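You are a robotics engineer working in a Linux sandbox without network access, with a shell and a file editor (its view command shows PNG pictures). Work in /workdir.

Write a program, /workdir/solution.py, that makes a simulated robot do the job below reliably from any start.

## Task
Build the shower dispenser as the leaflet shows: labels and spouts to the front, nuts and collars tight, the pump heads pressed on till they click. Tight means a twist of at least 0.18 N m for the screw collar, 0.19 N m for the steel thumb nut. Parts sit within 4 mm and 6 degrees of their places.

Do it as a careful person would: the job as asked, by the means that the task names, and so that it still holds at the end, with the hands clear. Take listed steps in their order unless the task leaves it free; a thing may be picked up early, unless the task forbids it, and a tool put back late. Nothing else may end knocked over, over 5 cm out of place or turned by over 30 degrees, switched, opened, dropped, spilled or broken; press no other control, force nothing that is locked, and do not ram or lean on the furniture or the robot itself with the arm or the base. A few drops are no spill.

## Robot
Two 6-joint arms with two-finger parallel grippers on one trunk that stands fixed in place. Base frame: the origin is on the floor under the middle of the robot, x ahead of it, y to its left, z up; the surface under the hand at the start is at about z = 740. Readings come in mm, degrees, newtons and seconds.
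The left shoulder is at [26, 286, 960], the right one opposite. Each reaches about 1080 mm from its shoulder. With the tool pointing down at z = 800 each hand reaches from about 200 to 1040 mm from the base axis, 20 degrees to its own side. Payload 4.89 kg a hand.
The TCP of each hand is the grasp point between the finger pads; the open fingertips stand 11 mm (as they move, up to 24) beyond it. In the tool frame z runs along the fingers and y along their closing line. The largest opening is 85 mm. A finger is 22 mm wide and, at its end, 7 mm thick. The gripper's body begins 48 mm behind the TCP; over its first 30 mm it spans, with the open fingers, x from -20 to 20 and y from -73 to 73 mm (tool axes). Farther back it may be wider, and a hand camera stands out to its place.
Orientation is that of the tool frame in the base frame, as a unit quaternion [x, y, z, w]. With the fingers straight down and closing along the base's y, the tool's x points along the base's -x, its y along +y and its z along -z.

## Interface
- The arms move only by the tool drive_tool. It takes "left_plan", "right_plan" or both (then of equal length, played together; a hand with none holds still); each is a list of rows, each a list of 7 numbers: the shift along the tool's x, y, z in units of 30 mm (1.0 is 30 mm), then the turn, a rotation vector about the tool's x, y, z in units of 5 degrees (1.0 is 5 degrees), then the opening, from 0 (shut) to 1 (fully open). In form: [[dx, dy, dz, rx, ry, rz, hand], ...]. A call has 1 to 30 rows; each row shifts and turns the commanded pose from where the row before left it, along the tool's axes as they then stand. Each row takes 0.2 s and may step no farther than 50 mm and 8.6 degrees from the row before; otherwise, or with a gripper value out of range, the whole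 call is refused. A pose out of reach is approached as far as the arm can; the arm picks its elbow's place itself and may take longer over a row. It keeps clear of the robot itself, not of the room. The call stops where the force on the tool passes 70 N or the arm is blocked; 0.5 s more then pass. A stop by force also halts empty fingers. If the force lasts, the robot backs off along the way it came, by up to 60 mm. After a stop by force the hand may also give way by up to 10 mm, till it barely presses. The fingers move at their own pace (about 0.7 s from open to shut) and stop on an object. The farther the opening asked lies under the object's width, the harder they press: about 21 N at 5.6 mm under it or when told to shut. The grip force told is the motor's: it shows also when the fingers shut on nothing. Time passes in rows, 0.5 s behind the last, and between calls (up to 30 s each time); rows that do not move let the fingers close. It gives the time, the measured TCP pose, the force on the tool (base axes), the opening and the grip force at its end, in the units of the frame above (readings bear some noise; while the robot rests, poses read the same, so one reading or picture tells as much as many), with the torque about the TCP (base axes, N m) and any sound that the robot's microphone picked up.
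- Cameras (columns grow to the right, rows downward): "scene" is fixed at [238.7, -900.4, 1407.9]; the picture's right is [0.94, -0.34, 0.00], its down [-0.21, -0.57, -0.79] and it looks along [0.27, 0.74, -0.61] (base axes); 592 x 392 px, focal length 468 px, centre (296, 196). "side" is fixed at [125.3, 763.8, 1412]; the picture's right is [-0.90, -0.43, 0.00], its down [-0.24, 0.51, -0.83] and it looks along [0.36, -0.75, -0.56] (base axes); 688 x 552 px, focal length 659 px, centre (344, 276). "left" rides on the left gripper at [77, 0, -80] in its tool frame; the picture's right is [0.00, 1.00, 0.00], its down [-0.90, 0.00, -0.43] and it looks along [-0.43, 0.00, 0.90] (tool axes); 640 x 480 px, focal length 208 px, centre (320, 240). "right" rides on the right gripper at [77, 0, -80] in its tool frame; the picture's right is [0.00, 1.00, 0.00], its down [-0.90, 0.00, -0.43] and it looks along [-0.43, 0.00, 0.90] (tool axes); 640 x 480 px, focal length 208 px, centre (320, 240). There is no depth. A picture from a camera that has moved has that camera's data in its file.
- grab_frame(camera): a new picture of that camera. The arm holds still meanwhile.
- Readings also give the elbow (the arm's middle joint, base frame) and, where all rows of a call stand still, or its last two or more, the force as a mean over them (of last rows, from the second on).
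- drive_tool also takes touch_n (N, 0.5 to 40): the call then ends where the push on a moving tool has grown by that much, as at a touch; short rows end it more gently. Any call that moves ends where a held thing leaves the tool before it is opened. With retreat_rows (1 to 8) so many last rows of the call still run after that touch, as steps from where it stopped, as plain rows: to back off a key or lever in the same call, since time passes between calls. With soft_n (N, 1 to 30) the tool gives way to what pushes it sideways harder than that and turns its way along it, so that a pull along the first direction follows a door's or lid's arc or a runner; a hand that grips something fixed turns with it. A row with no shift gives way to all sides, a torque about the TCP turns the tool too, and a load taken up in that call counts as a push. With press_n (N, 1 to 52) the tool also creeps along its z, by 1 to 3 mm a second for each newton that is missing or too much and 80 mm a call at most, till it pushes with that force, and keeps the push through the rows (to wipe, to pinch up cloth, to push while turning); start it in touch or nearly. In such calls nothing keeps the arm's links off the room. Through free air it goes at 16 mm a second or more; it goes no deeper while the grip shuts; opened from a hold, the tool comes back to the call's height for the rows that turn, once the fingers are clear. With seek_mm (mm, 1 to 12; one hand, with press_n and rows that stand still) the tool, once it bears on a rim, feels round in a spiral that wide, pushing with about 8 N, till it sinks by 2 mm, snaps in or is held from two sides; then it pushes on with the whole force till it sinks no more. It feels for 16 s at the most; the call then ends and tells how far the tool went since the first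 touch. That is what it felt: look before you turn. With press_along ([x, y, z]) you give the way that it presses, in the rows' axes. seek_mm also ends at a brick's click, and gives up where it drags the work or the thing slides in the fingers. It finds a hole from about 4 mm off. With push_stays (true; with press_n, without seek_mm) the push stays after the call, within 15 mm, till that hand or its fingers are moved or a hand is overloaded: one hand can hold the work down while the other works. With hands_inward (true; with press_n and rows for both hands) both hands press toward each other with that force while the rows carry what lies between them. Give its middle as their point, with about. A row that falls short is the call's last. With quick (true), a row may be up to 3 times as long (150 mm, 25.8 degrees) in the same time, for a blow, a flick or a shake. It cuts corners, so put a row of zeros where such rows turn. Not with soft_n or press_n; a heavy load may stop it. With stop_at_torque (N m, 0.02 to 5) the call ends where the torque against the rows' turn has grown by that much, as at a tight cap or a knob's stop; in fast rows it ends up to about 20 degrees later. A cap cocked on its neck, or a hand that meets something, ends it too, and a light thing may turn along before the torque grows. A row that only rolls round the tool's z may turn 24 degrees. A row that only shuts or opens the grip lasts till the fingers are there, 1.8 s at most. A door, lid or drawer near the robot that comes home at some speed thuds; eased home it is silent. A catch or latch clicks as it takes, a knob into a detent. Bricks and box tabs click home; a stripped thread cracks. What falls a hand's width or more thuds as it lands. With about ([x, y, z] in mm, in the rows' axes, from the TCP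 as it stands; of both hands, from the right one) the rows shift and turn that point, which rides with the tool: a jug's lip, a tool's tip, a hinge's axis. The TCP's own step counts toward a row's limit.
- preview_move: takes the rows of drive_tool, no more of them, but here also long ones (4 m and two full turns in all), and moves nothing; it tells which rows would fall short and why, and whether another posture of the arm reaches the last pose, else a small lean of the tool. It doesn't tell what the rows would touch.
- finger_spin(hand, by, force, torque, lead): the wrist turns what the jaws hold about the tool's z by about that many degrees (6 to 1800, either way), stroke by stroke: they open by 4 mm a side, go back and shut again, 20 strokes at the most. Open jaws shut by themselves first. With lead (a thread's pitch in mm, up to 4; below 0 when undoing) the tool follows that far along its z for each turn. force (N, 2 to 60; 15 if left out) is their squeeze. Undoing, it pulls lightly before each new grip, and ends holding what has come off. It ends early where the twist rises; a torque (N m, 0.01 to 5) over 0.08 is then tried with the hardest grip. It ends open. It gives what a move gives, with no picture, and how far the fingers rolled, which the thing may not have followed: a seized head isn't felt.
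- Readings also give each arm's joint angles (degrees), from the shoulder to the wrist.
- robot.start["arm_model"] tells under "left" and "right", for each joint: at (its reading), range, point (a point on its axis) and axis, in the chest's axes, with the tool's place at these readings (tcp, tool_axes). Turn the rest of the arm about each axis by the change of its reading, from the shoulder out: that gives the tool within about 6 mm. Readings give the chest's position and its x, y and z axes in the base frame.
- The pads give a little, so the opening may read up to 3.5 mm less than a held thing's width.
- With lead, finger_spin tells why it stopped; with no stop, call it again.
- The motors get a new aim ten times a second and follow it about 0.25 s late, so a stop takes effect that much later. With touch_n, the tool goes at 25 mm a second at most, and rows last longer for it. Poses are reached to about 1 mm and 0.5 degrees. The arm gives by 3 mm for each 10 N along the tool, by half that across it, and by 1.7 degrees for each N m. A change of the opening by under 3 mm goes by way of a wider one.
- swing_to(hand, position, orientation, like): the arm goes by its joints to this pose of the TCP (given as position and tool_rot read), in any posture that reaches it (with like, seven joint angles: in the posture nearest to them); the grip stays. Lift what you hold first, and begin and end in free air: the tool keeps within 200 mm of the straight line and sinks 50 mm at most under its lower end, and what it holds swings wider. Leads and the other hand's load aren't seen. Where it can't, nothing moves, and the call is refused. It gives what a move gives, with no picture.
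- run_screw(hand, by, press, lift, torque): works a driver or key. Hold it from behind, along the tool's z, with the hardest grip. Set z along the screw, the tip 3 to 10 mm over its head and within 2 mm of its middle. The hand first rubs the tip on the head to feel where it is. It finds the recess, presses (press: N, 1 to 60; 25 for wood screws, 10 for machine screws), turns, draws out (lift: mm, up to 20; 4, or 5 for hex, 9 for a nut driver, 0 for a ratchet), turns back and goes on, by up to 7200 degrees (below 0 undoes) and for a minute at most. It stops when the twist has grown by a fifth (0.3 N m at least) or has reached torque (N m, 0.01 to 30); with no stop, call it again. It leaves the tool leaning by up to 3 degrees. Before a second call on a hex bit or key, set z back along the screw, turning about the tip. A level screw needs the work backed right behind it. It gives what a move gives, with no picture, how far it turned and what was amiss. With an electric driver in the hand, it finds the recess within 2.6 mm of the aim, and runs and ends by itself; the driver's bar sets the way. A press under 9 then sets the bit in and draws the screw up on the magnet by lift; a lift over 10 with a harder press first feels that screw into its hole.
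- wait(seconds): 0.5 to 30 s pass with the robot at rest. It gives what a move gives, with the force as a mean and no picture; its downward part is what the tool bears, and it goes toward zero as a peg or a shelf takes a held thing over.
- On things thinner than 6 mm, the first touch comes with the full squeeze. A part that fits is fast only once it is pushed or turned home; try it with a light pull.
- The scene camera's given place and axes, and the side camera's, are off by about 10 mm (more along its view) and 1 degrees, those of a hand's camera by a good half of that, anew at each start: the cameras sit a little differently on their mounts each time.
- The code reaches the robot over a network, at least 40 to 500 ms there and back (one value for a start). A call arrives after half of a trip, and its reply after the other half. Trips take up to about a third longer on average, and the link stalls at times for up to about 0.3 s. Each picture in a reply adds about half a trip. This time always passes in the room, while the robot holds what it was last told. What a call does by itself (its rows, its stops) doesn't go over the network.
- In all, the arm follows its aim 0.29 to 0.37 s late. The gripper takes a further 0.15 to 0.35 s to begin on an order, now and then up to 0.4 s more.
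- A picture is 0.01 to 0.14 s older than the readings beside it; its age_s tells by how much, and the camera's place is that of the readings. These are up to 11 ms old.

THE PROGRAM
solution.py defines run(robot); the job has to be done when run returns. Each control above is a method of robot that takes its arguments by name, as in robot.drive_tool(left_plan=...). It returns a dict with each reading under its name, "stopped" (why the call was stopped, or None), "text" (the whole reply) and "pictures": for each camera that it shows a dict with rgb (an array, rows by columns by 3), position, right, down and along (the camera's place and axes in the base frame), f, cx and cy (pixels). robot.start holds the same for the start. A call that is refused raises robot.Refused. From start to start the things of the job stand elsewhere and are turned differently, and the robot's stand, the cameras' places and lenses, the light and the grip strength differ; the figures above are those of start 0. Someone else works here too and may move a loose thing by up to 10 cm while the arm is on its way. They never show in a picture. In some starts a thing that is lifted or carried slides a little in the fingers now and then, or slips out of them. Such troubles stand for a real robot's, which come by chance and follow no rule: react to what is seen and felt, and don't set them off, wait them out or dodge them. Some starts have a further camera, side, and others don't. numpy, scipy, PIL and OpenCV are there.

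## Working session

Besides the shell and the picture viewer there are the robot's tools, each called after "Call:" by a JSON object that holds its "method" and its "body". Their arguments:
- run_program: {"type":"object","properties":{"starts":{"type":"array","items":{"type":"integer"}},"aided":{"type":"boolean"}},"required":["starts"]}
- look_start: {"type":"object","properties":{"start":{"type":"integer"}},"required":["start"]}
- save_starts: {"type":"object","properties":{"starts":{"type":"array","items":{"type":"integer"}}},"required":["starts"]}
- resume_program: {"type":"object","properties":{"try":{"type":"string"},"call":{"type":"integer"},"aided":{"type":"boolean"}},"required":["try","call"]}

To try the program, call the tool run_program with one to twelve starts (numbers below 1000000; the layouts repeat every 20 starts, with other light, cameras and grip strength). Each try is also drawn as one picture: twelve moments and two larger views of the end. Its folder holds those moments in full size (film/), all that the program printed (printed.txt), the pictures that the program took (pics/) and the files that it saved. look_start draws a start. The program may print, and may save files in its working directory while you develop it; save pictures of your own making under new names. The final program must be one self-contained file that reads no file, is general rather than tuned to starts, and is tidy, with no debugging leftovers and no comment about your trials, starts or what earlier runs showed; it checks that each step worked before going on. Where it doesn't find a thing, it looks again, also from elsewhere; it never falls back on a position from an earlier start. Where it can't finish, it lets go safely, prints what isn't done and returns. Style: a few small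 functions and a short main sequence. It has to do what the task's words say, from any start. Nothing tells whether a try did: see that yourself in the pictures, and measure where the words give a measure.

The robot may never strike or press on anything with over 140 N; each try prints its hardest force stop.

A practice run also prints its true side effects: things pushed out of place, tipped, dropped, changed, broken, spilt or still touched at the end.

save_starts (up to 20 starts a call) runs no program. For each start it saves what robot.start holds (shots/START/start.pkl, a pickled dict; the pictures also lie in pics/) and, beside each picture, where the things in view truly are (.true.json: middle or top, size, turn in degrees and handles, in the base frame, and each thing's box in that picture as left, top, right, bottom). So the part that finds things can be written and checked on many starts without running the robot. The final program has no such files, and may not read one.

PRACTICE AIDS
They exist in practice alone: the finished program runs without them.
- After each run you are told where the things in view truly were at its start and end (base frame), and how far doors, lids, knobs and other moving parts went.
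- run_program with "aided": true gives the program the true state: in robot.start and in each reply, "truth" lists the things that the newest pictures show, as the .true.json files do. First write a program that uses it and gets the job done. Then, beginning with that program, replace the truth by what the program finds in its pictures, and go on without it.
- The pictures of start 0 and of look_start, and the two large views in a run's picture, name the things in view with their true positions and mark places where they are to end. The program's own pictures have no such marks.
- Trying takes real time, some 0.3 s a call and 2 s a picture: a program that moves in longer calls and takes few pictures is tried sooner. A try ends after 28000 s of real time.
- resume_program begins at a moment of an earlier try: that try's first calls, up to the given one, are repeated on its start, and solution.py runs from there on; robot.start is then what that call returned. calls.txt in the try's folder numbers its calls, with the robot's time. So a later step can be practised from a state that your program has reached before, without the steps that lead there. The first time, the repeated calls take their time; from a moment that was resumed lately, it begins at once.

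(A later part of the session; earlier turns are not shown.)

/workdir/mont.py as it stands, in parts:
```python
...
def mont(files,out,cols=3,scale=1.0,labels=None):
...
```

Call:
{"method": "run_program", "body": {"starts": [200,201,202,203,204,205,206,207,208,209], "aided": true}}

```text
start 200: the program ran to its end; ended at 3631 s after 1279 calls; force stops 3, the hardest at 70 N; side effects: none; picture: runs/030_start200/film.png
truly, at the start (base frame, mm): dispenser bracket middle [574.0, -75.0, 799.0], turned -100.0 degrees; orange shampoo bottle middle [486.0, 412.0, 796.0], turned -27.0 degrees; pump middle [599.0, -340.0, 809.0], turned -90.0 degrees; cream conditioner bottle middle [714.0, 253.0, 796.0], turned 126.0 degrees; pump middle [599.0, -400.0, 809.0], turned -90.0 degrees; green body wash bottle middle [837.0, 77.0, 796.0], turned 8.0 degrees; pump middle [599.0, -460.0, 809.0], turned -90.0 degrees; lock bar middle [464.0, -100.0, 756.0], turned -90.0 degrees; screw collar middle [422.0, -319.0, 749.0], turned -62.0 degrees; pump head middle [427.0, 135.0, 750.0], turned -89.0 degrees; screw collar middle [544.0, -436.0, 749.0], turned -85.0 degrees; pump head middle [476.0, 184.0, 750.0], turned -110.0 degrees; screw collar middle [457.0, -501.0, 749.0], turned -122.0 degrees; pump head middle [496.0, 255.0, 750.0], turned -75.0 degrees; steel thumb nut middle [524.0, 130.0, 747.0], turned -73.0 degrees; steel thumb nut middle [557.0, 234.0, 747.0], turned 7.0 degrees
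truly, at the end (base frame, mm): dispenser bracket middle [574.0, -75.0, 799.0], turned -100.0 degrees; orange shampoo bottle middle [585.0, 3.0, 804.0], turned -100.0 degrees; pump middle [572.0, -74.0, 830.0], turned -57.0 degrees; cream conditioner bottle middle [572.0, -75.0, 804.0], turned -98.0 degrees; pump middle [584.0, 2.0, 830.0], turned -60.0 degrees; green body wash bottle middle [559.0, -152.0, 804.0], turned -98.0 degrees; pump middle [559.0, -152.0, 830.0], turned -44.0 degrees; lock bar middle [571.0, -74.0, 837.0], turned -99.0 degrees; screw collar middle [585.0, 3.0, 857.0], turned -45.0 degrees; pump head middle [560.0, -72.0, 891.0], turned -100.0 degrees; screw collar middle [559.0, -152.0, 857.0], turned -144.0 degrees; pump head middle [547.0, -150.0, 891.0], turned -99.0 degrees; screw collar middle [572.0, -75.0, 857.0], turned -85.0 degrees; pump head middle [573.0, 4.0, 891.0], turned -100.0 degrees; steel thumb nut middle [595.0, 60.0, 848.0], turned -122.0 degrees; steel thumb nut middle [549.0, -210.0, 848.0], turned -59.0 degrees
Trouble: the bottle has left the fingers.
Trouble: the bottle has left the fingers.
Trouble: the collar has left the fingers.
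Trouble: the right arm fell short: stopped in row 7 (right hand): the force on the tool passed its limit at 70 N (the readings are from after the stop); the commanded pose is now the measured one.
Trouble: the right arm fell short: stopped in row 5 (right hand): the force on the tool passed its limit at 70 N (the readings are from after the stop); the commanded pose is now the measured one.
Trouble: the right arm fell short: stopped in row 7 (right hand): the force on the tool passed its limit at 70 N (the readings are from after the stop); the commanded pose is now the measured one.
The dispenser is built.

start 201: the program ran to its end; ended at 1460 s after 643 calls; force stops 0; side effects: none; picture: runs/030_start201/film.png
truly, at the start (base frame, mm): dispenser bracket middle [623.0, 47.0, 799.0], turned 104.0 degrees; orange shampoo bottle middle [663.0, 324.0, 796.0], turned -179.0 degrees; pump middle [649.0, -190.0, 809.0], turned -90.0 degrees; cream conditioner bottle middle [818.0, 514.0, 796.0], turned 170.0 degrees; pump middle [649.0, -250.0, 809.0], turned -90.0 degrees; green body wash bottle middle [705.0, 479.0, 796.0], turned 58.0 degrees; pump middle [649.0, -310.0, 809.0], turned -90.0 degrees; lock bar middle [514.0, 50.0, 756.0], turned -90.0 degrees; screw collar middle [459.0, -118.0, 749.0], turned -81.0 degrees; pump head middle [577.0, 330.0, 750.0], turned -129.0 degrees; screw collar middle [523.0, -254.0, 749.0], turned -96.0 degrees; pump head middle [511.0, 274.0, 750.0], turned -88.0 degrees; screw collar middle [507.0, -324.0, 749.0], turned -118.0 degrees; pump head middle [558.0, 494.0, 750.0], turned -100.0 degrees; steel thumb nut middle [584.0, 258.0, 747.0], turned -72.0 degrees; steel thumb nut middle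 [565.0, 419.0, 747.0], turned -113.0 degrees
truly, at the end (base frame, mm): dispenser bracket middle [623.0, 47.0, 799.0], turned 104.0 degrees; orange shampoo bottle middle [644.0, -29.0, 804.0], turned 106.0 degrees; pump middle [625.0, 47.0, 830.0], turned -60.0 degrees; cream conditioner bottle middle [624.0, 48.0, 804.0], turned 105.0 degrees; pump middle [605.0, 122.0, 830.0], turned -56.0 degrees; green body wash bottle middle [606.0, 123.0, 804.0], turned 106.0 degrees; pump middle [645.0, -29.0, 830.0], turned -63.0 degrees; lock bar middle [624.0, 46.0, 837.0], turned -76.0 degrees; screw collar middle [606.0, 123.0, 857.0], turned -68.0 degrees; pump head middle [636.0, 50.0, 891.0], turned 105.0 degrees; screw collar middle [644.0, -29.0, 857.0], turned -86.0 degrees; pump head middle [656.0, -26.0, 891.0], turned 105.0 degrees; screw collar middle [624.0, 48.0, 857.0], turned -98.0 degrees; pump head middle [617.0, 125.0, 891.0], turned 105.0 degrees; steel thumb nut middle [591.0, 180.0, 848.0], turned -86.0 degrees; steel thumb nut middle [658.0, -86.0, 848.0], turned 171.0 degrees
The dispenser is built.

start 202: the program ran to its end; ended at 1918 s after 823 calls; force stops 0; side effects: none; picture: runs/030_start202/film.png
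truly, at the start (base frame, mm): dispenser bracket middle [616.0, -61.0, 799.0], turned -102.0 degrees; orange shampoo bottle middle [731.0, 54.0, 796.0], turned 32.0 degrees; pump middle [649.0, -290.0, 809.0], turned -90.0 degrees; cream conditioner bottle middle [687.0, 274.0, 796.0], turned -11.0 degrees; pump middle [649.0, -350.0, 809.0], turned -90.0 degrees; green body wash bottle middle [809.0, 287.0, 796.0], turned -121.0 degrees; pump middle [649.0, -410.0, 809.0], turned -90.0 degrees; lock bar middle [511.0, -48.0, 756.0], turned -89.0 degrees; screw collar middle [502.0, -262.0, 749.0], turned -101.0 degrees; pump head middle [484.0, 189.0, 750.0], turned -89.0 degrees; screw collar middle [556.0, -270.0, 749.0], turned -88.0 degrees; pump head middle [591.0, 283.0, 750.0], turned 49.0 degrees; screw collar middle [509.0, -412.0, 749.0], turned 12.0 degrees; pump head middle [513.0, 297.0, 750.0], turned 48.0 degrees; steel thumb nut middle [580.0, 228.0, 747.0], turned -99.0 degrees; steel thumb nut middle [664.0, 184.0, 747.0], turned -114.0 degrees
truly, at the end (base frame, mm): dispenser bracket middle [615.0, -61.0, 799.0], turned -102.0 degrees; orange shampoo bottle middle [629.0, 16.0, 804.0], turned -102.0 degrees; pump middle [612.0, -61.0, 830.0], turned -67.0 degrees; cream conditioner bottle middle [612.0, -60.0, 804.0], turned -101.0 degrees; pump middle [628.0, 16.0, 830.0], turned -43.0 degrees; green body wash bottle middle [598.0, -137.0, 804.0], turned -100.0 degrees; pump middle [597.0, -137.0, 830.0], turned -57.0 degrees; lock bar middle [613.0, -61.0, 837.0], turned -101.0 degrees; screw collar middle [612.0, -60.0, 857.0], turned -98.0 degrees; pump head middle [617.0, 19.0, 891.0], turned -101.0 degrees; screw collar middle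 [598.0, -137.0, 857.0], turned -85.0 degrees; pump head middle [586.0, -135.0, 891.0], turned -101.0 degrees; screw collar middle [629.0, 16.0, 857.0], turned 47.0 degrees; pump head middle [601.0, -58.0, 891.0], turned -101.0 degrees; steel thumb nut middle [586.0, -195.0, 848.0], turned -176.0 degrees; steel thumb nut middle [641.0, 73.0, 848.0], turned -161.0 degrees
Trouble: the bottle has left the fingers.
Trouble: the bottle has left the fingers.
The dispenser is built.

start 203: the program ran to its end; ended at 1378 s after 681 calls; force stops 0; side effects: none; picture: runs/030_start203/film.png
truly, at the start (base frame, mm): dispenser bracket middle [620.0, -44.0, 799.0], turned -83.0 degrees; orange shampoo bottle middle [786.0, 253.0, 796.0], turned -111.0 degrees; pump middle [649.0, -340.0, 809.0], turned -90.0 degrees; cream conditioner bottle middle [693.0, 175.0, 796.0], turned -127.0 degrees; pump middle [649.0, -400.0, 809.0], turned -90.0 degrees; green body wash bottle middle [500.0, 351.0, 796.0], turned -33.0 degrees; pump middle [649.0, -460.0, 809.0], turned -90.0 degrees; lock bar middle [514.0, -100.0, 756.0], turned -90.0 degrees; screw collar middle [550.0, -303.0, 749.0], turned 174.0 degrees; pump head middle [474.0, 99.0, 750.0], turned -74.0 degrees; screw collar middle [593.0, -379.0, 749.0], turned -112.0 degrees; pump head middle [510.0, 178.0, 750.0], turned -86.0 degrees; screw collar middle [508.0, -431.0, 749.0], turned -155.0 degrees; pump head middle [616.0, 227.0, 750.0], turned 41.0 degrees; steel thumb nut middle [617.0, 169.0, 747.0], turned -89.0 degrees; steel thumb nut middle [697.0, 268.0, 747.0], turned -4.0 degrees
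truly, at the end (base frame, mm): dispenser bracket middle [620.0, -44.0, 799.0], turned -83.0 degrees; orange shampoo bottle middle [609.0, 33.0, 804.0], turned -83.0 degrees; pump middle [618.0, -44.0, 830.0], turned -56.0 degrees; cream conditioner bottle middle [619.0, -44.0, 804.0], turned -83.0 degrees; pump middle [609.0, 33.0, 830.0], turned -51.0 degrees; green body wash bottle middle [627.0, -122.0, 804.0], turned -83.0 degrees; pump middle [626.0, -122.0, 830.0], turned -56.0 degrees; lock bar middle [618.0, -45.0, 837.0], turned -83.0 degrees; screw collar middle [619.0, -44.0, 857.0], turned -178.0 degrees; pump head middle [615.0, -124.0, 891.0], turned -84.0 degrees; screw collar middle [627.0, -122.0, 857.0], turned -115.0 degrees; pump head middle [607.0, -46.0, 891.0], turned -83.0 degrees; screw collar middle [609.0, 33.0, 857.0], turned -136.0 degrees; pump head middle [597.0, 31.0, 891.0], turned -83.0 degrees; steel thumb nut middle [634.0, -180.0, 848.0], turned -156.0 degrees; steel thumb nut middle [602.0, 92.0, 848.0], turned -62.0 degrees
The dispenser is built.

start 204: the program ran to its end; ended at 1431 s after 647 calls; force stops 0; side effects: none; picture: runs/030_start204/film.png
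truly, at the start (base frame, mm): dispenser bracket middle [639.0, -144.0, 799.0], turned 81.0 degrees; orange shampoo bottle middle [750.0, 178.0, 796.0], turned -10.0 degrees; pump middle [599.0, -340.0, 809.0], turned -90.0 degrees; cream conditioner bottle middle [627.0, 213.0, 796.0], turned -102.0 degrees; pump middle [599.0, -400.0, 809.0], turned -90.0 degrees; green body wash bottle middle [585.0, 104.0, 796.0], turned 179.0 degrees; pump middle [599.0, -460.0, 809.0], turned -90.0 degrees; lock bar middle [464.0, -100.0, 756.0], turned -90.0 degrees; screw collar middle [477.0, -291.0, 749.0], turned 86.0 degrees; pump head middle [463.0, 87.0, 750.0], turned -103.0 degrees; screw collar middle [512.0, -360.0, 749.0], turned -97.0 degrees; pump head middle [527.0, 208.0, 750.0], turned -132.0 degrees; screw collar middle [430.0, -406.0, 749.0], turned -8.0 degrees; pump head middle [437.0, 304.0, 750.0], turned -73.0 degrees; steel thumb nut middle [652.0, 84.0, 747.0], turned -171.0 degrees; steel thumb nut middle [522.0, 278.0, 747.0], turned -81.0 degrees
truly, at the end (base frame, mm): dispenser bracket middle [639.0, -144.0, 799.0], turned 81.0 degrees; orange shampoo bottle middle [629.0, -221.0, 804.0], turned 81.0 degrees; pump middle [641.0, -144.0, 830.0], turned -73.0 degrees; cream conditioner bottle middle [642.0, -145.0, 804.0], turned 81.0 degrees; pump middle [653.0, -68.0, 830.0], turned -56.0 degrees; green body wash bottle middle [653.0, -67.0, 804.0], turned 82.0 degrees; pump middle [630.0, -222.0, 830.0], turned -70.0 degrees; lock bar middle [642.0, -144.0, 837.0], turned -99.0 degrees; screw collar middle [642.0, -145.0, 857.0], turned 79.0 degrees; pump head middle [641.0, -224.0, 891.0], turned 80.0 degrees; screw collar middle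 [629.0, -221.0, 857.0], turned -101.0 degrees; pump head middle [665.0, -70.0, 891.0], turned 81.0 degrees; screw collar middle [653.0, -67.0, 857.0], turned 15.0 degrees; pump head middle [653.0, -146.0, 891.0], turned 81.0 degrees; steel thumb nut middle [621.0, -280.0, 848.0], turned 133.0 degrees; steel thumb nut middle [662.0, -9.0, 848.0], turned -139.0 degrees
The dispenser is built.

start 205: the program ran to its end; ended at 1828 s after 846 calls; force stops 0; side effects: none; picture: runs/030_start205/film.png
truly, at the start (base frame, mm): dispenser bracket middle [631.0, 147.0, 799.0], turned 90.0 degrees; orange shampoo bottle middle [754.0, 522.0, 796.0], turned -159.0 degrees; pump middle [699.0, -140.0, 809.0], turned -90.0 degrees; cream conditioner bottle middle [737.0, 180.0, 796.0], turned 177.0 degrees; pump middle [699.0, -200.0, 809.0], turned -90.0 degrees; green body wash bottle middle [939.0, 285.0, 796.0], turned -1.0 degrees; pump middle [699.0, -260.0, 809.0], turned -90.0 degrees; lock bar middle [564.0, 100.0, 756.0], turned -90.0 degrees; screw collar middle [552.0, -114.0, 749.0], turned -3.0 degrees; pump head middle [628.0, 349.0, 750.0], turned -96.0 degrees; screw collar middle [633.0, -58.0, 749.0], turned -112.0 degrees; pump head middle [526.0, 295.0, 750.0], turned -58.0 degrees; screw collar middle [552.0, -326.0, 749.0], turned 78.0 degrees; pump head middle [671.0, 487.0, 750.0], turned -112.0 degrees; steel thumb nut middle [743.0, 348.0, 747.0], turned -33.0 degrees; steel thumb nut middle [681.0, 426.0, 747.0], turned -117.0 degrees
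truly, at the end (base frame, mm): dispenser bracket middle [664.0, 147.0, 799.0], turned 90.0 degrees; orange shampoo bottle middle [666.0, 70.0, 804.0], turned 91.0 degrees; pump middle [666.0, 148.0, 830.0], turned -82.0 degrees; cream conditioner bottle middle [666.0, 147.0, 804.0], turned 91.0 degrees; pump middle [666.0, 225.0, 830.0], turned -48.0 degrees; green body wash bottle middle [666.0, 225.0, 804.0], turned 92.0 degrees; pump middle [665.0, 70.0, 830.0], turned -68.0 degrees; lock bar middle [665.0, 148.0, 837.0], turned -90.0 degrees; screw collar middle [666.0, 147.0, 857.0], turned 11.0 degrees; pump head middle [677.0, 69.0, 891.0], turned 90.0 degrees; screw collar middle [666.0, 70.0, 857.0], turned -84.0 degrees; pump head middle [678.0, 226.0, 891.0], turned 91.0 degrees; screw collar middle [666.0, 225.0, 857.0], turned 109.0 degrees; pump head middle [677.0, 148.0, 891.0], turned 91.0 degrees; steel thumb nut middle [665.0, 10.0, 848.0], turned -101.0 degrees; steel thumb nut middle [666.0, 284.0, 848.0], turned 173.0 degrees
Trouble: the head has left the fingers.
Trouble: no hand can get at the head.
The dispenser is built.

start 206: the program ran to its end; ended at 1669 s after 679 calls; force stops 0; side effects: none; picture: runs/030_start206/film.png
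truly, at the start (base frame, mm): dispenser bracket middle [718.0, 4.0, 799.0], turned 87.0 degrees; orange shampoo bottle middle [896.0, 173.0, 796.0], turned -110.0 degrees; pump middle [699.0, -340.0, 809.0], turned -90.0 degrees; cream conditioner bottle middle [569.0, 381.0, 796.0], turned 28.0 degrees; pump middle [699.0, -400.0, 809.0], turned -90.0 degrees; green body wash bottle middle [816.0, 311.0, 796.0], turned 2.0 degrees; pump middle [699.0, -460.0, 809.0], turned -90.0 degrees; lock bar middle [564.0, -100.0, 756.0], turned -90.0 degrees; screw collar middle [631.0, -292.0, 749.0], turned 56.0 degrees; pump head middle [531.0, 119.0, 750.0], turned -60.0 degrees; screw collar middle [518.0, -375.0, 749.0], turned -142.0 degrees; pump head middle [655.0, 266.0, 750.0], turned -84.0 degrees; screw collar middle [600.0, -519.0, 749.0], turned -73.0 degrees; pump head middle [578.0, 208.0, 750.0], turned 124.0 degrees; steel thumb nut middle [630.0, 140.0, 747.0], turned 115.0 degrees; steel thumb nut middle [724.0, 235.0, 747.0], turned -121.0 degrees
truly, at the end (base frame, mm): dispenser bracket middle [718.0, 4.0, 799.0], turned 87.0 degrees; orange shampoo bottle middle [716.0, -74.0, 804.0], turned 88.0 degrees; pump middle [721.0, 4.0, 830.0], turned -54.0 degrees; cream conditioner bottle middle [721.0, 4.0, 804.0], turned 87.0 degrees; pump middle [725.0, 82.0, 830.0], turned -53.0 degrees; green body wash bottle middle [725.0, 82.0, 804.0], turned 88.0 degrees; pump middle [716.0, -73.0, 830.0], turned -66.0 degrees; lock bar middle [720.0, 5.0, 837.0], turned -93.0 degrees; screw collar middle [716.0, -74.0, 857.0], turned 61.0 degrees; pump head middle [732.0, 3.0, 891.0], turned 87.0 degrees; screw collar middle [725.0, 82.0, 857.0], turned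 -117.0 degrees; pump head middle [736.0, 82.0, 891.0], turned 87.0 degrees; screw collar middle [721.0, 4.0, 857.0], turned 11.0 degrees; pump head middle [728.0, -74.0, 891.0], turned 87.0 degrees; steel thumb nut middle [712.0, -133.0, 848.0], turned 82.0 degrees; steel thumb nut middle [728.0, 141.0, 848.0], turned 179.0 degrees
Trouble: the fingers have missed the collar.
The dispenser is built.

start 207: the program ran to its end; ended at 3060 s after 994 calls; force stops 0; side effects: none; picture: runs/030_start207/film.png
truly, at the start (base frame, mm): dispenser bracket middle [632.0, 12.0, 799.0], turned -94.0 degrees; orange shampoo bottle middle [594.0, 547.0, 796.0], turned -34.0 degrees; pump middle [649.0, -190.0, 809.0], turned -90.0 degrees; cream conditioner bottle middle [665.0, 227.0, 796.0], turned -126.0 degrees; pump middle [649.0, -250.0, 809.0], turned -90.0 degrees; green body wash bottle middle [758.0, 183.0, 796.0], turned 146.0 degrees; pump middle [649.0, -310.0, 809.0], turned -90.0 degrees; lock bar middle [514.0, 50.0, 756.0], turned -90.0 degrees; screw collar middle [491.0, -182.0, 749.0], turned -89.0 degrees; pump head middle [481.0, 244.0, 750.0], turned -90.0 degrees; screw collar middle [544.0, -260.0, 749.0], turned -115.0 degrees; pump head middle [592.0, 319.0, 750.0], turned -69.0 degrees; screw collar middle [464.0, -351.0, 749.0], turned -79.0 degrees; pump head middle [479.0, 357.0, 750.0], turned -85.0 degrees; steel thumb nut middle [666.0, 311.0, 747.0], turned -67.0 degrees; steel thumb nut middle [683.0, 418.0, 747.0], turned -104.0 degrees
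truly, at the end (base frame, mm): dispenser bracket middle [632.0, 12.0, 799.0], turned -94.0 degrees; orange shampoo bottle middle [635.0, 91.0, 804.0], turned -93.0 degrees; pump middle [624.0, -65.0, 830.0], turned -67.0 degrees; cream conditioner bottle middle [630.0, 12.0, 804.0], turned -91.0 degrees; pump middle [635.0, 90.0, 830.0], turned -67.0 degrees; green body wash bottle middle [625.0, -65.0, 804.0], turned -92.0 degrees; pump middle [630.0, 12.0, 830.0], turned -69.0 degrees; lock bar middle [630.0, 13.0, 837.0], turned -93.0 degrees; screw collar middle [630.0, 12.0, 857.0], turned -84.0 degrees; pump head middle [623.0, 91.0, 891.0], turned -94.0 degrees; screw collar middle [635.0, 91.0, 857.0], turned -110.0 degrees; pump head middle [761.0, 203.0, 753.0], turned -72.0 degrees; screw collar middle [625.0, -65.0, 857.0], turned -56.0 degrees; pump head middle [479.0, 357.0, 750.0], turned -85.0 degrees; steel thumb nut middle [621.0, -124.0, 848.0], turned -141.0 degrees; steel thumb nut middle [639.0, 149.0, 848.0], turned -175.0 degrees
Trouble: the bottle has left the fingers.
Trouble: the nut has moved.
Trouble: the head has left the fingers.
Trouble: no hand can get at the head.
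Trouble: no hand can get at the head.
Trouble: no hand can get at the head.
Trouble: no hand can get at the head.
Trouble: no hand can get at the head.
Trouble: no hand can get at the head.
Trouble: no hand can get at the head.
The dispenser is not finished: a head could not be fitted. Fitted so far: bar, bottle, bottle, bottle, pump, pump, pump, collar, collar, collar, nut, nut, head.

start 208: the program ran to its end; ended at 1911 s after 766 calls; force stops 0; side effects: none; picture: runs/030_start208/film.png
truly, at the start (base frame, mm): dispenser bracket middle [678.0, 12.0, 799.0], turned -83.0 degrees; orange shampoo bottle middle [713.0, 289.0, 796.0], turned -9.0 degrees; pump middle [599.0, -190.0, 809.0], turned -90.0 degrees; cream conditioner bottle middle [754.0, 441.0, 796.0], turned -23.0 degrees; pump middle [599.0, -250.0, 809.0], turned -90.0 degrees; green body wash bottle middle [574.0, 75.0, 796.0], turned -3.0 degrees; pump middle [599.0, -310.0, 809.0], turned -90.0 degrees; lock bar middle [465.0, 49.0, 756.0], turned -89.0 degrees; screw collar middle [497.0, -192.0, 749.0], turned -97.0 degrees; pump head middle [502.0, 250.0, 750.0], turned -80.0 degrees; screw collar middle [482.0, -255.0, 749.0], turned 78.0 degrees; pump head middle [470.0, 338.0, 750.0], turned -82.0 degrees; screw collar middle [423.0, -247.0, 749.0], turned 89.0 degrees; pump head middle [582.0, 424.0, 750.0], turned -140.0 degrees; steel thumb nut middle [652.0, 336.0, 747.0], turned -98.0 degrees; steel thumb nut middle [566.0, 260.0, 747.0], turned -62.0 degrees
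truly, at the end (base frame, mm): dispenser bracket middle [677.0, 12.0, 799.0], turned -83.0 degrees; orange shampoo bottle middle [667.0, 90.0, 804.0], turned -82.0 degrees; pump middle [684.0, -67.0, 830.0], turned -73.0 degrees; cream conditioner bottle middle [675.0, 12.0, 804.0], turned -81.0 degrees; pump middle [666.0, 89.0, 830.0], turned -51.0 degrees; green body wash bottle middle [684.0, -66.0, 804.0], turned -83.0 degrees; pump middle [675.0, 11.0, 830.0], turned -73.0 degrees; lock bar middle [674.0, 12.0, 837.0], turned -83.0 degrees; screw collar middle [667.0, 90.0, 857.0], turned -98.0 degrees; pump head middle [654.0, 88.0, 891.0], turned -83.0 degrees; screw collar middle [675.0, 12.0, 857.0], turned 95.0 degrees; pump head middle [663.0, 10.0, 891.0], turned -84.0 degrees; screw collar middle [684.0, -66.0, 857.0], turned 96.0 degrees; pump head middle [672.0, -68.0, 891.0], turned -84.0 degrees; steel thumb nut middle [659.0, 148.0, 848.0], turned -72.0 degrees; steel thumb nut middle [692.0, -124.0, 848.0], turned -136.0 degrees
Trouble: the bottle has left the fingers.
Trouble: the nut has left the fingers.
The dispenser is built.

start 209: the program ran to its end; ended at 1854 s after 721 calls; force stops 0; side effects: none; picture: runs/030_start209/film.png
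truly, at the start (base frame, mm): dispenser bracket middle [608.0, -40.0, 799.0], turned -87.0 degrees; orange shampoo bottle middle [614.0, 201.0, 796.0], turned 0.0 degrees; pump middle [649.0, -240.0, 809.0], turned -90.0 degrees; cream conditioner bottle middle [732.0, 125.0, 796.0], turned -64.0 degrees; pump middle [649.0, -300.0, 809.0], turned -90.0 degrees; green body wash bottle middle [527.0, 486.0, 796.0], turned -166.0 degrees; pump middle [649.0, -360.0, 809.0], turned -90.0 degrees; lock bar middle [514.0, 0.0, 756.0], turned -90.0 degrees; screw collar middle [450.0, -126.0, 749.0], turned -86.0 degrees; pump head middle [499.0, 199.0, 750.0], turned -109.0 degrees; screw collar middle [551.0, -280.0, 749.0], turned -51.0 degrees; pump head middle [511.0, 258.0, 750.0], turned -66.0 degrees; screw collar middle [482.0, -352.0, 749.0], turned -130.0 degrees; pump head middle [620.0, 431.0, 750.0], turned 116.0 degrees; steel thumb nut middle [651.0, 291.0, 747.0], turned 48.0 degrees; steel thumb nut middle [711.0, 230.0, 747.0], turned -111.0 degrees
truly, at the end (base frame, mm): dispenser bracket middle [621.0, -39.0, 799.0], turned -88.0 degrees; orange shampoo bottle middle [616.0, 38.0, 804.0], turned -87.0 degrees; pump middle [619.0, -40.0, 830.0], turned -70.0 degrees; cream conditioner bottle middle [619.0, -40.0, 804.0], turned -87.0 degrees; pump middle [616.0, 38.0, 830.0], turned -57.0 degrees; green body wash bottle middle [622.0, -118.0, 804.0], turned -86.0 degrees; pump middle [622.0, -118.0, 830.0], turned -58.0 degrees; lock bar middle [618.0, -39.0, 837.0], turned -88.0 degrees; screw collar middle [622.0, -118.0, 857.0], turned -95.0 degrees; pump head middle [610.0, -118.0, 891.0], turned -88.0 degrees; screw collar middle [619.0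, -40.0, 857.0], turned -51.0 degrees; pump head middle [607.0, -41.0, 891.0], turned -88.0 degrees; screw collar middle [616.0, 38.0, 857.0], turned -94.0 degrees; pump head middle [604.0, 37.0, 891.0], turned -87.0 degrees; steel thumb nut middle [624.0, -176.0, 848.0], turned -22.0 degrees; steel thumb nut middle [613.0, 97.0, 848.0], turned -151.0 degrees
Trouble: the head has moved.
The dispenser is built.
```

```bash
cd /workdir; awk '/head has left/,0' runs/030_start207/log.txt | grep -v "touch_n" | cut -c1-190 | head -34; echo; grep -B3 -A32 "head has left" runs/030_start205/log.txt | grep -v "touch_n" | cut -c1-190
```

```text
[1480 #659] PRINT Trouble: the head has left the fingers.
[1480 #659] recover 
[1480 #659] find head
[1490 #665] identify head 150 q 0.53 (749.0,209.6,759.5 y97.2 t112.8)  err[-0.0, -0.9, 0.9] Tyaw -72.0 Ttilt 127
[1522 #672] identify head 30 q 0.62 (750.2,210.0,760.6 y-87.5 t126.8)  err[-22.7, -1.2, 3.1] Tyaw -72.0 Ttilt 127
[1555 #682] identify head 150 q 0.42 (400.1,-32.6,758.4 y-173.8 t102.8)  err[-214.6, -114.0, -140.8] Tyaw -94.0 Ttilt 0
[1587 #688] identify head 30 q 0.34 (389.8,-63.4,750.4 y2.4 t78.5)  err[-223.3, -165.6, -138.1] Tyaw -94.0 Ttilt 0
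[1620 #696] identify head 150 q 0.47 (857.5,-162.1,750.3 y66.0 t102.7)  err[111.1, -361.3, -3.7] Tyaw -72.0 Ttilt 127
[1657 #703] identify head 30 q 0.41 (869.4,-145.5,741.1 y-161.4 t107.5)  err[96.3, -340.5, -7.2] Tyaw -72.0 Ttilt 127
[1690 #713] identify head 150 q 0.39 (400.7,195.5,755.8 y-173.3 t110.8)  err[-70.6, -151.4, -2.4] Tyaw -85.0 Ttilt 0
[1725 #720] identify head 30 q 0.30 (394.1,224.4,753.6 y-179.4 t85.3)  err[-75.4, -121.0, 5.6] Tyaw -85.0 Ttilt 0
[1756 #728] identify head 150 q 0.79 (750.2,209.7,760.7 y94.9 t127.6)  err[0.4, 0.1, -0.0] Tyaw -72.0 Ttilt 127
[1789 #734] identify head 30 q 0.80 (750.2,210.0,760.8 y95.1 t126.1)  err[0.4, 0.2, 0.1] Tyaw -72.0 Ttilt 127
[1808 #736] spot head r12 True sc 0.05 q 0.81 (750.4,210.2,760.8 y95.3 t126.1) err[0.6, 0.4, 0.1] Tyaw -72.0 Ttilt 127
[1808 #736] relay 
[1808 #736] PRINT Trouble: no hand can get at the head.
[1808 #736] recover 
[1833 #738] find head
[1842 #744] identify head 150 q 0.56 (749.7,203.6,740.2 y98.0 t17.8)  err[0.1, -0.8, -2.8] Tyaw -72.0 Ttilt 127
[1875 #750] identify head 30 q 0.63 (750.0,209.7,760.8 y-88.0 t127.9)  err[-22.8, -1.3, 2.7] Tyaw -72.0 Ttilt 127
[1902 #756] identify head 150 q 0.65 (746.9,200.2,737.9 y93.5 t15.6)  err[-0.5, -3.4, -8.5] Tyaw -72.0 Ttilt 127
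[1931 #762] identify head 30 q 0.58 (750.1,209.9,760.5 y-84.8 t127.1)  err[-22.5, -1.8, 3.4] Tyaw -72.0 Ttilt 127
[1965 #772] identify head 150 q 0.42 (857.5,-161.1,753.4 y66.6 t102.9)  err[111.1, -360.2, -0.5] Tyaw -72.0 Ttilt 127
[1997 #779] identify head 30 q 0.43 (848.2,-146.3,749.7 y172.7 t96.6)  err[97.8, -341.1, 3.7] Tyaw -72.0 Ttilt 127
[2029 #789] identify head 150 q 0.41 (368.4,173.3,740.4 y-59.3 t16.2)  err[-117.7, -189.6, 2.4] Tyaw -85.0 Ttilt 0
[2062 #796] identify head 30 q 0.32 (393.0,170.2,746.2 y8.8 t76.1)  err[-75.0, -196.9, -6.3] Tyaw -85.0 Ttilt 0
[2091 #804] identify head 150 q 0.38 (669.8,649.5,865.6 y91.8 t136.5)  err[202.4, 286.2, 108.1] Tyaw -85.0 Ttilt 0
[2124 #811] identify head 30 q 0.24 (698.6,694.3,802.4 y108.6 t60.7)  err[229.2, 349.1, 52.0] Tyaw -85.0 Ttilt 0
[2156 #820] identify head 150 q 0.38 (394.6,-31.2,738.5 y5.0 t103.9)  err[-218.0, -133.2, -153.5] Tyaw -94.0 Ttilt 0
[2188 #826] identify head 30 q 0.33 (392.4,4.8,743.8 y12.6 t69.8)  err[-219.2, -96.1, -148.7] Tyaw -94.0 Ttilt 0
[2221 #836] identify head 150 q 0.36 (410.4,362.6,849.3 y-59.6 t90.0)  err[-73.8, -8.7, 99.2] Tyaw -85.0 Ttilt 0
[2256 #843] identify head 30 q 0.36 (396.1,324.1,727.4 y3.0 t90.2)  err[-72.7, -43.8, -20.3] Tyaw -85.0 Ttilt 0
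[2290 #852] identify head 150 q 0.45 (864.0,-145.8,759.6 y-179.9 t102.4)  err[93.6, -337.9, 1.9] Tyaw -72.0 Ttilt 127
[2324 #859] identify head 30 q 0.40 (875.5,-147.0,762.6 y92.5 t91.6)  err[126.6, -359.1, 10.0] Tyaw -72.0 Ttilt 127

[1390 #628]     l  {} [680.9, 353.2, 924.8] F [-0.3, -0.4, -0.2] w 0.0 heard: thud | stopped in row 10 (left hand): the held thing left the tool; the commanded pose is now the measured one
[1390 #628] PRINT Trouble: the head has left the fingers.
[1390 #628] recover 
[1392 #630] find head
[1404 #636] identify head 150 q 0.74 (725.2,343.8,752.0 y119.3 t90.1)  err[-0.5, -0.1, -0.4] Tyaw -152.0 Ttilt 90
[1434 #642] identify head 30 q 0.74 (725.2,343.9,752.0 y120.8 t89.3)  err[-0.6, 0.1, 1.3] Tyaw -152.0 Ttilt 90
[1452 #644] spot head r12 True sc 0.07 q 0.7 (724.9,343.7,752.0 y120.9 t89.3) err[-1.1, -0.1, 1.3] Tyaw -152.0 Ttilt 90
[1452 #644] spot head r12 True sc 0.64 q 0.8 (639.9,348.0,740.0 y-96.3 t0.0) err[0.3, 0.3, -0.4] Tyaw -96.0 Ttilt 0
[1452 #644] relay 
[1452 #644] grasp left (-18.2,-4.9,9.7 y109.0 t90.0) w19.3 hand (725.2,354.8,769.9 y30.9 t161.3) twist 22
[1456 #646] spot head r12 True sc 0.64 q 0.67 (724.7,344.0,752.0 y119.6 t89.3) err[-0.8, 0.2, 1.3] Tyaw -152.0 Ttilt 90
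[1464 #653] set_down (528.8,-98.4,752.1 y60.0 t90.0) hand (528.6,-98.5,771.1 y-29.6 t179.5) twist 7
[1473 #657] regard head slid 0.0 sc 0 q 0.67 w 20.2 in hand [-0.3, 26.8, 20.1] lean x-0.4 y57.3 turn 11.5 (528.4,-98.4,789.3 y60.1 t90.0) err[4.1, 9.3, 2.3] Tyaw -39.0 Ttilt 91
[1480 #665] regard head slid 0.0 sc 0 q 0.71 w 20.2 in hand [-0.3, 26.8, 20.2] lean x-0.4 y57.3 turn 11.5 (528.9,-97.6,765.9 y60.1 t90.0) err[3.5, 9.1, 1.9] Tyaw -39.0 Ttilt 91
[1482 #666] offer head rests 0.6 off 1.0
[1485 #668] find head
[1502 #678] identify head 150 q 0.72 (529.4,-111.6,751.2 y61.8 t89.1)  err[-0.1, -0.5, -1.7] Tyaw 148.0 Ttilt 89
[1534 #684] identify head 30 q 0.70 (529.5,-111.5,751.8 y61.9 t89.3)  err[0.1, -0.4, -0.6] Tyaw 148.0 Ttilt 89
[1565 #690] spot head r12 True sc 0.1 q 0.72 (529.7,-111.4,751.8 y62.5 t89.3) err[0.3, -0.2, -0.6] Tyaw 148.0 Ttilt 89
[1565 #690] relay 
[1565 #690] grasp left (-19.2,0.4,10.7 y180.0 t126.0) w24 hand (537.9,-103.9,770.7 y-117.5 t142.9) twist -93
[1572 #692] spot head r12 True sc 0.1 q 0.8 (529.8,-112.3,751.8 y63.0 t89.3) err[0.4, -0.9, -0.6] Tyaw 148.0 Ttilt 89
[1582 #701] set_down (503.7,-150.0,740.0 y-105.0 t0.0) hand (508.7,-131.4,749.1 y75.2 t125.9) twist 104
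[1591 #704] regard head slid 0.2 sc 0 q 0.62 w 24.8 in hand [25.5, 0.1, 5.6] lean x46.4 y-0.1 turn -179.8 (503.4,-150.4,793.9 y-105.1 t0.1) err[-0.9, -0.4, -1.4] Tyaw -104.0 Ttilt 1
[1594 #707] regard head slid 0.1 sc 0 q 0.64 w 24.8 in hand [25.5, 0.1, 5.7] lean x46.4 y-0.1 turn -179.8 (503.7,-149.9,768.9 y-105.1 t0.0) err[-0.6, -0.9, -0.4] Tyaw -104.0 Ttilt 0
[1596 #708] offer head rests -0.8 off 1.0
[1605 #712] spot head r12 True sc 0.21 q 0.68 (500.3,-147.6,740.0 y-82.4 t0.0) err[-0.3, 2.9, -0.4] Tyaw -71.0 Ttilt 0
[1605 #712] grasp left (0.0,0.0,26.6 y-60.0 t180.0) w24 hand (500.3,-147.6,766.6 y-142.4 t180.0) twist -101
```

```bash
cd /workdir; grep -B2 -A70 "collar has left" runs/030_start200/log.txt | grep -v "touch_n\|regard\|spot \(head\|nut\|pump\)" | cut -c1-210; echo; grep -B6 -A8 "missed the collar" runs/030_start206/log.txt | cut -c1-190
```

```text
[1728 #703]     r  {} [571.6, -173.3, 968.7] F [0.6, 0.2, -0.1] w 0.0 heard: thud | stopped in row 7 (right hand): the held thing left the tool; the commanded pose is now the measured one
[1728 #703] PRINT Trouble: the collar has left the fingers.
[1728 #703] recover 
[1728 #703] find collar
[1740 #709] identify collar 150 q 0.69 (558.8,-233.0,745.1 y79.9 t87.5)  err[-11.6, -149.1, -111.5] Tyaw -85.0 Ttilt 0
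[1773 #716] identify collar 30 q 0.59 (519.6,-198.1,739.1 y-9.6 t89.9)  err[-43.5, -124.6, -117.9] Tyaw -85.0 Ttilt 0
[1803 #722] identify collar 150 q 0.62 (533.7,-106.4,760.0 y-10.1 t89.8)  err[-29.4, -33.0, -96.9] Tyaw -85.0 Ttilt 0
[1841 #731] identify collar 30 q 0.32 (552.1,-109.0,760.8 y170.5 t103.4)  err[-28.6, -32.5, -98.3] Tyaw -85.0 Ttilt 0
[1874 #737] identify collar 150 q 0.39 (356.4,134.5,728.8 y-176.5 t54.3)  err[-235.9, 132.4, -123.0] Tyaw -44.0 Ttilt 0
[1911 #746] identify collar 30 q 0.38 (317.1,159.3,863.1 y0.0 t77.2)  err[-259.1, 157.3, 8.1] Tyaw -44.0 Ttilt 0
[1945 #756] identify collar 150 q 0.53 (793.2,-397.5,731.8 y8.6 t76.1)  err[274.8, 54.9, -15.0] Tyaw -11.0 Ttilt 180
[1983 #763] identify collar 30 q 0.47 (804.4,-378.9,760.1 y-171.1 t92.0)  err[268.5, 70.7, 10.8] Tyaw -11.0 Ttilt 180
[2015 #771] identify collar 150 q 0.68 (773.0,-83.4,750.8 y175.2 t101.3)  err[192.2, -7.7, -107.9] Tyaw -85.0 Ttilt 0
[2049 #777] identify collar 30 q 0.39 (746.4,-98.3,757.9 y8.4 t94.3)  err[183.3, -22.0, -99.8] Tyaw -85.0 Ttilt 0
[2081 #785] identify collar 150 q 0.63 (527.7,-450.8,758.0 y2.7 t177.4)  err[0.3, 0.1, 0.0] Tyaw -11.0 Ttilt 180
[2113 #791] identify collar 30 q 0.68 (527.8,-450.8,757.6 y0.1 t175.9)  err[0.2, 0.1, -0.4] Tyaw -11.0 Ttilt 180
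[2133 #793] spot collar r12 True sc 0.03 q 0.59 (527.8,-450.6,757.6 y0.0 t175.9) err[0.2, 0.3, -0.4] Tyaw -11.0 Ttilt 180
[2133 #793] relay 
[2133 #793] grasp right (6.9,11.0,-7.3 y-120.0 t54.0) w33 hand (521.4,-439.5,765.2 y120.1 t127.3) twist 132
[2143 #796] spot collar r12 True sc 0.03 q 0.69 (527.0,-450.6,757.6 y54.7 t175.9) err[-0.2, -0.2, -0.4] Tyaw -11.0 Ttilt 180
[2146 #797]     r  {} [515.7, -433.1, 818.8] F [-3.5, -1.5, 2.2] w 45.2 stops so far: 1, the hardest at 70 N | stopped in row 7 (right hand): the force on the tool passed its limit at 70 N (the readings are fro
[2146 #797] PRINT Trouble: the right arm fell short: stopped in row 7 (right hand): the force on the tool passed its limit at 70 N (the readings are from after the stop); the commanded pose is now the measured 
[2146 #797] recover 
[2147 #798]     r  {} [515.3, -432.7, 819.0] F [-3.4, 0.7, 3.9] w 45.2 stops so far: 1, the hardest at 70 N
[2150 #799]     r  {} [517.4, -432.8, 950.5] F [0.2, -0.5, -0.7] w 45.2 stops so far: 1, the hardest at 70 N
[2150 #799] find collar
[2157 #800]     r  {} [526.0, -449.9, 929.5] F [0.3, 0.2, -0.1] w 85.4 stops so far: 1, the hardest at 70 N
[2158 #801]     r  {} [526.1, -450.6, 928.0] F [0.1, 0.4, -0.3] w 85.4 stops so far: 1, the hardest at 70 N
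[2162 #803]     r  {} [527.7, -451.4, 930.8] F [-0.3, -1.0, 0.1] w 85.4 stops so far: 1, the hardest at 70 N
[2166 #805]     r  {} [526.0, -450.6, 929.4] F [0.3, -0.5, 0.2] w 85.4 stops so far: 1, the hardest at 70 N
[2166 #806] identify collar 150 q 0.67 (527.9,-450.8,756.8 y56.3 t176.6)  err[0.4, 0.3, -1.2] Tyaw -11.0 Ttilt 180
[2191 #807]     r  {} [526.9, -450.9, 888.7] F [0.5, 0.6, -0.1] w 85.4 stops so far: 1, the hardest at 70 N
[2194 #809]     r  {} [527.9, -451.3, 889.8] F [-1.0, 0.8, 0.2] w 85.4 stops so far: 1, the hardest at 70 N
[2198 #811]     r  {} [527.9, -450.4, 889.9] F [-0.1, 0.0, 0.3] w 85.4 stops so far: 1, the hardest at 70 N
[2198 #812] identify collar 30 q 0.66 (527.9,-450.5,757.1 y-1.6 t176.4)  err[0.4, 0.2, -0.9] Tyaw -11.0 Ttilt 180
[2219 #813]     r  {} [527.8, -450.4, 929.5] F [-0.4, -0.5, 1.1] w 61.9 stops so far: 1, the hardest at 70 N
[2219 #814] spot collar r12 True sc 0.02 q 0.57 (528.2,-450.7,757.1 y-1.6 t176.4) err[0.7, 0.1, -0.9] Tyaw -11.0 Ttilt 180
[2219 #814] relay 
[2219 #814] grasp right (6.8,10.9,-7.7 y-120.0 t54.0) w33 hand (522.1,-439.4,764.9 y118.4 t126.3) twist 129
[2234 #815]     r  {} [521.0, -439.6, 911.6] F [0.6, 0.2, 0.3] w 45.2 stops so far: 1, the hardest at 70 N
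[2235 #816]     r  {} [522.0, -439.5, 820.5] F [-0.1, 0.6, 0.2] w 45.2 stops so far: 1, the hardest at 70 N
[2235 #817] spot collar r12 True sc 0.02 q 0.75 (527.3,-450.6,757.1 y56.7 t176.4) err[0.2, -0.1, -0.9] Tyaw -11.0 Ttilt 180
[2237 #818]     r  {} [522.7, -440.4, 817.4] F [-2.9, 1.9, 1.4] w 45.2 stops so far: 2, the hardest at 70 N | stopped in row 5 (right hand): the force on the tool passed its limit at 70 N (the readings are from
[2237 #818] PRINT Trouble: the right arm fell short: stopped in row 5 (right hand): the force on the tool passed its limit at 70 N (the readings are from after the stop); the commanded pose is now the measured 
[2237 #818] recover 
[2238 #819]     r  {} [522.6, -440.3, 817.5] F [-1.8, -0.5, 0.5] w 45.2 stops so far: 2, the hardest at 70 N
[2241 #820]     r  {} [522.2, -440.5, 949.2] F [0.7, -0.2, -0.1] w 45.2 stops so far: 2, the hardest at 70 N
[2241 #820] find collar
[2248 #821]     r  {} [526.6, -450.0, 932.0] F [0.4, 1.3, 0.7] w 85.2 stops so far: 2, the hardest at 70 N
[2250 #822]     r  {} [527.9, -452.1, 930.1] F [0.4, 0.6, 0.5] w 85.2 stops so far: 2, the hardest at 70 N
[2254 #824]     r  {} [527.3, -450.2, 930.4] F [0.0, -0.3, -0.1] w 85.2 stops so far: 2, the hardest at 70 N
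[2257 #826]     r  {} [526.5, -451.3, 930.3] F [-0.9, 0.6, -0.3] w 85.2 stops so far: 2, the hardest at 70 N
[2257 #827] identify collar 150 q 0.69 (527.8,-451.0,756.5 y0.1 t176.8)  err[0.3, 0.1, -1.4] Tyaw -11.0 Ttilt 180
[2283 #828]     r  {} [526.8, -451.6, 889.5] F [-0.4, -0.2, 0.0] w 85.2 stops so far: 2, the hardest at 70 N
[2287 #830]     r  {} [527.4, -450.6, 889.4] F [-0.3, -0.5, 0.0] w 85.2 stops so far: 2, the hardest at 70 N
[2290 #832]     r  {} [527.3, -449.7, 890.6] F [-0.2, 0.3, 0.0] w 85.2 stops so far: 2, the hardest at 70 N
[2290 #833] identify collar 30 q 0.65 (527.8,-450.6,757.9 y58.9 t175.9)  err[0.2, 0.2, -0.0] Tyaw -11.0 Ttilt 180
[2311 #834]     r  {} [527.3, -451.7, 930.4] F [-0.3, 0.0, 0.2] w 61.9 stops so far: 2, the hardest at 70 N
[2311 #835] spot collar r12 True sc 0.02 q 0.48 (527.7,-450.3,757.9 y58.9 t175.9) err[0.1, 0.5, -0.0] Tyaw -11.0 Ttilt 180
[2311 #835] relay 
[2311 #835] grasp right (-6.1,11.5,-7.0 y-60.0 t54.0) w33 hand (521.5,-439.1,765.1 y119.0 t126.8) twist 130
[2324 #836]     r  {} [521.2, -438.2, 912.0] F [0.1, 0.2, -0.7] w 45.1 stops so far: 2, the hardest at 70 N
[2325 #837]     r  {} [521.9, -440.6, 820.3] F [-0.5, -0.5, 0.4] w 45.1 stops so far: 2, the hardest at 70 N
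[2325 #838] spot collar r12 True sc 0.02 q 0.68 (527.4,-450.0,757.9 y106.5 t175.9) err[0.1, 0.4, -0.0] Tyaw -11.0 Ttilt 180
[2328 #839]     r  {} [517.4, -435.3, 819.0] F [-4.4, 0.5, 3.2] w 45.1 stops so far: 3, the hardest at 70 N | stopped in row 7 (right hand): the force on the tool passed its limit at 70 N (the readings are from
[2328 #839] PRINT Trouble: the right arm fell short: stopped in row 7 (right hand): the force on the tool passed its limit at 70 N (the readings are from after the stop); the commanded pose is now the measured 
[2328 #839] recover 
[2329 #840]     r  {} [517.3, -435.0, 819.0] F [-6.4, 0.1, 3.4] w 44.7 stops so far: 3, the hardest at 70 N
[2331 #841]     r  {} [519.2, -434.9, 949.1] F [-0.4, -0.3, -1.1] w 45.1 stops so far: 3, the hardest at 70 N
[2331 #841] find collar
[2338 #842]     r  {} [527.1, -450.8, 930.9] F [-0.4, 0.3, 0.6] w 85.0 stops so far: 3, the hardest at 70 N
[2340 #843]     r  {} [527.3, -451.6, 929.2] F [0.5, -0.2, -0.1] w 85.0 stops so far: 3, the hardest at 70 N

[1115 #440] confirm collar True sc 0.36 q 0.76 err[-0.8, -0.1, 0.0] Tyaw -117.0 Ttilt 0 yaw 86.5
[1115 #440] install ==== collar light (599.2,-518.6,740.0 y-91.7 t0.0) -> (0.0, 108) (719.4,4.0,848.0 y86.5 t0.0)
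[1122 #443] spot collar r12 True sc 0.45 q 0.94 (599.3,-518.2,740.0 y-91.6 t0.0) err[-0.7, 0.8, 0.0] Tyaw -73.0 Ttilt 0
[1122 #443] grasp right (0.0,0.0,25.9 y60.0 t180.0) w33 hand (599.3,-518.2,765.9 y-31.6 t180.0) twist -7
[1125 #445] spot collar r12 True sc 0.59 q 0.74 (598.6,-518.4,740.0 y-90.8 t0.0) err[-1.4, 0.6, 0.0] Tyaw -73.0 Ttilt 0
[1132 #449]     r  {'touch_n': 8} [599.0, -518.6, 766.2] F [0.2, -0.3, 0.1] w 52.1 
[1136 #452] PRINT Trouble: the fingers have missed the collar.
[1136 #452] recover 
[1142 #454] find collar
[1153 #460] identify collar 150 q 0.86 (647.7,-573.0,738.8 y0.1 t1.7)  err[-1.1, 0.1, -1.3] Tyaw -69.0 Ttilt 0
[1187 #466] identify collar 30 q 0.83 (647.5,-572.4,738.8 y-0.2 t2.3)  err[-1.2, 0.5, -1.2] Tyaw -69.0 Ttilt 0
[1208 #468] spot collar r12 True sc 0.45 q 0.84 (647.6,-572.5,740.0 y-1.9 t0.0) err[-1.4, 0.5, 0.0] Tyaw -69.0 Ttilt 0
[1208 #468] grasp right (0.0,0.0,25.9 y-60.0 t180.0) w33 hand (647.6,-572.5,765.9 y-61.9 t180.0) twist -35
[1213 #470] spot collar r12 True sc 0.5 q 0.74 (647.4,-571.8,740.0 y-3.8 t0.0) err[-1.6, 1.2, 0.0] Tyaw -69.0 Ttilt 0
[1217 #472]     r  {'touch_n': 8} [646.9, -571.3, 766.6] F [-0.4, -1.3, 0.6] w 51.7 
```

```bash
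cd /workdir; cat > pn.py <<'E'
import sys,glob,re
def pic(run,n):
    """file of the picture taken in call n"""
    calls=[int(l.split()[0]) for l in open(f'runs/{run}/calls.txt') if 'grab_frame' in l]
    files=sorted((f for f in glob.glob(f'runs/{run}/pics/*.png') if not f.split('/')[-1].startswith('000_')),key=lambda f:int(f.split('/')[-1].split('_')[0]))
    assert len(files)==len(calls),(len(files),len(calls))
    return files[max(i for i,c in enumerate(calls) if c<=n)]
if __name__=='__main__':
    from mont import mont
    mont([pic(sys.argv[1],int(n)) for n in sys.argv[4:]],'v/a.png',int(sys.argv[2]),float(sys.argv[3]),sys.argv[4:])
E
python pn.py 030_start200 2 1 793 796 817 838; ls runs/030_start200/film; grep -A14 "hardest at 70 N | stopped" runs/030_start200/log.txt | tail -3 | cut -c1-100; awk '$2=="#839]",0' runs/030_start200/log.txt | grep "grasp\|set_down\|PRINT" | cut -c1-160 | head
```

```text
00_0s.png
01_65s.png
02_159s.png
03_306s.png
04_486s.png
05_747s.png
06_1208s.png
07_1488s.png
08_1897s.png
09_2503s.png
10_3089s.png
11_3631s.png
[3614 #1270]     l  {} [558.0, -151.2, 912.0] F [-0.8, 0.3, -0.5] w 25.1 stops so far: 3, the hardes
[3616 #1271]     l  {'touch_n': 19} [558.4, -151.6, 907.3] F [-2.9, 2.1, 17.3] w 25.1 heard: snap | 
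[3619 #1272]     l  {} [558.3, -151.6, 907.4] F [-0.7, -0.2, 0.8] w 36.0 stops so far: 3, the hardes
[2328 #839] PRINT Trouble: the right arm fell short: stopped in row 7 (right hand): the force on the tool passed its limit at 70 N (the readings are from after 
[3119 #1012] grasp right (13.2,0.0,-6.3 y180.0 t54.0) w33 hand (518.0,-459.1,764.2 y-138.9 t129.4) twist -90
[3146 #1023] set_down (549.3,202.2,756.5 y-120.0 t90.0) hand (546.2,196.4,769.6 y59.9 t144.4) twist 18
[3259 #1067] grasp left (-16.5,0.0,21.0 y180.0 t126.0) w33 hand (557.1,219.6,772.3 y-116.3 t143.9) twist -129
[3279 #1077] set_down (613.8,150.0,740.0 y-150.0 t0.0) hand (627.3,157.9,762.0 y29.9 t126.0) twist 20
[3315 #1099] grasp left (0.0,0.0,25.9 y135.0 t180.0) w33 hand (613.0,151.1,765.9 y-14.2 t180.0) twist -1
[3446 #1145] grasp right (0.0,0.0,26.6 y120.0 t180.0) w24 hand (507.7,258.0,766.6 y45.6 t180.0) twist -1
[3476 #1168] grasp right (0.0,0.0,26.6 y119.8 t180.0) w24 hand (584.0,2.4,912.6 y20.3 t180.0) twist -7
[3509 #1191] grasp left (0.0,0.0,26.6 y75.0 t180.0) w24 hand (438.9,134.7,766.6 y-14.5 t180.0) twist 6
[3544 #1218] grasp left (0.0,0.0,26.6 y74.8 t180.0) w24 hand (571.3,-74.6,912.6 y-24.9 t180.0) twist 8
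```

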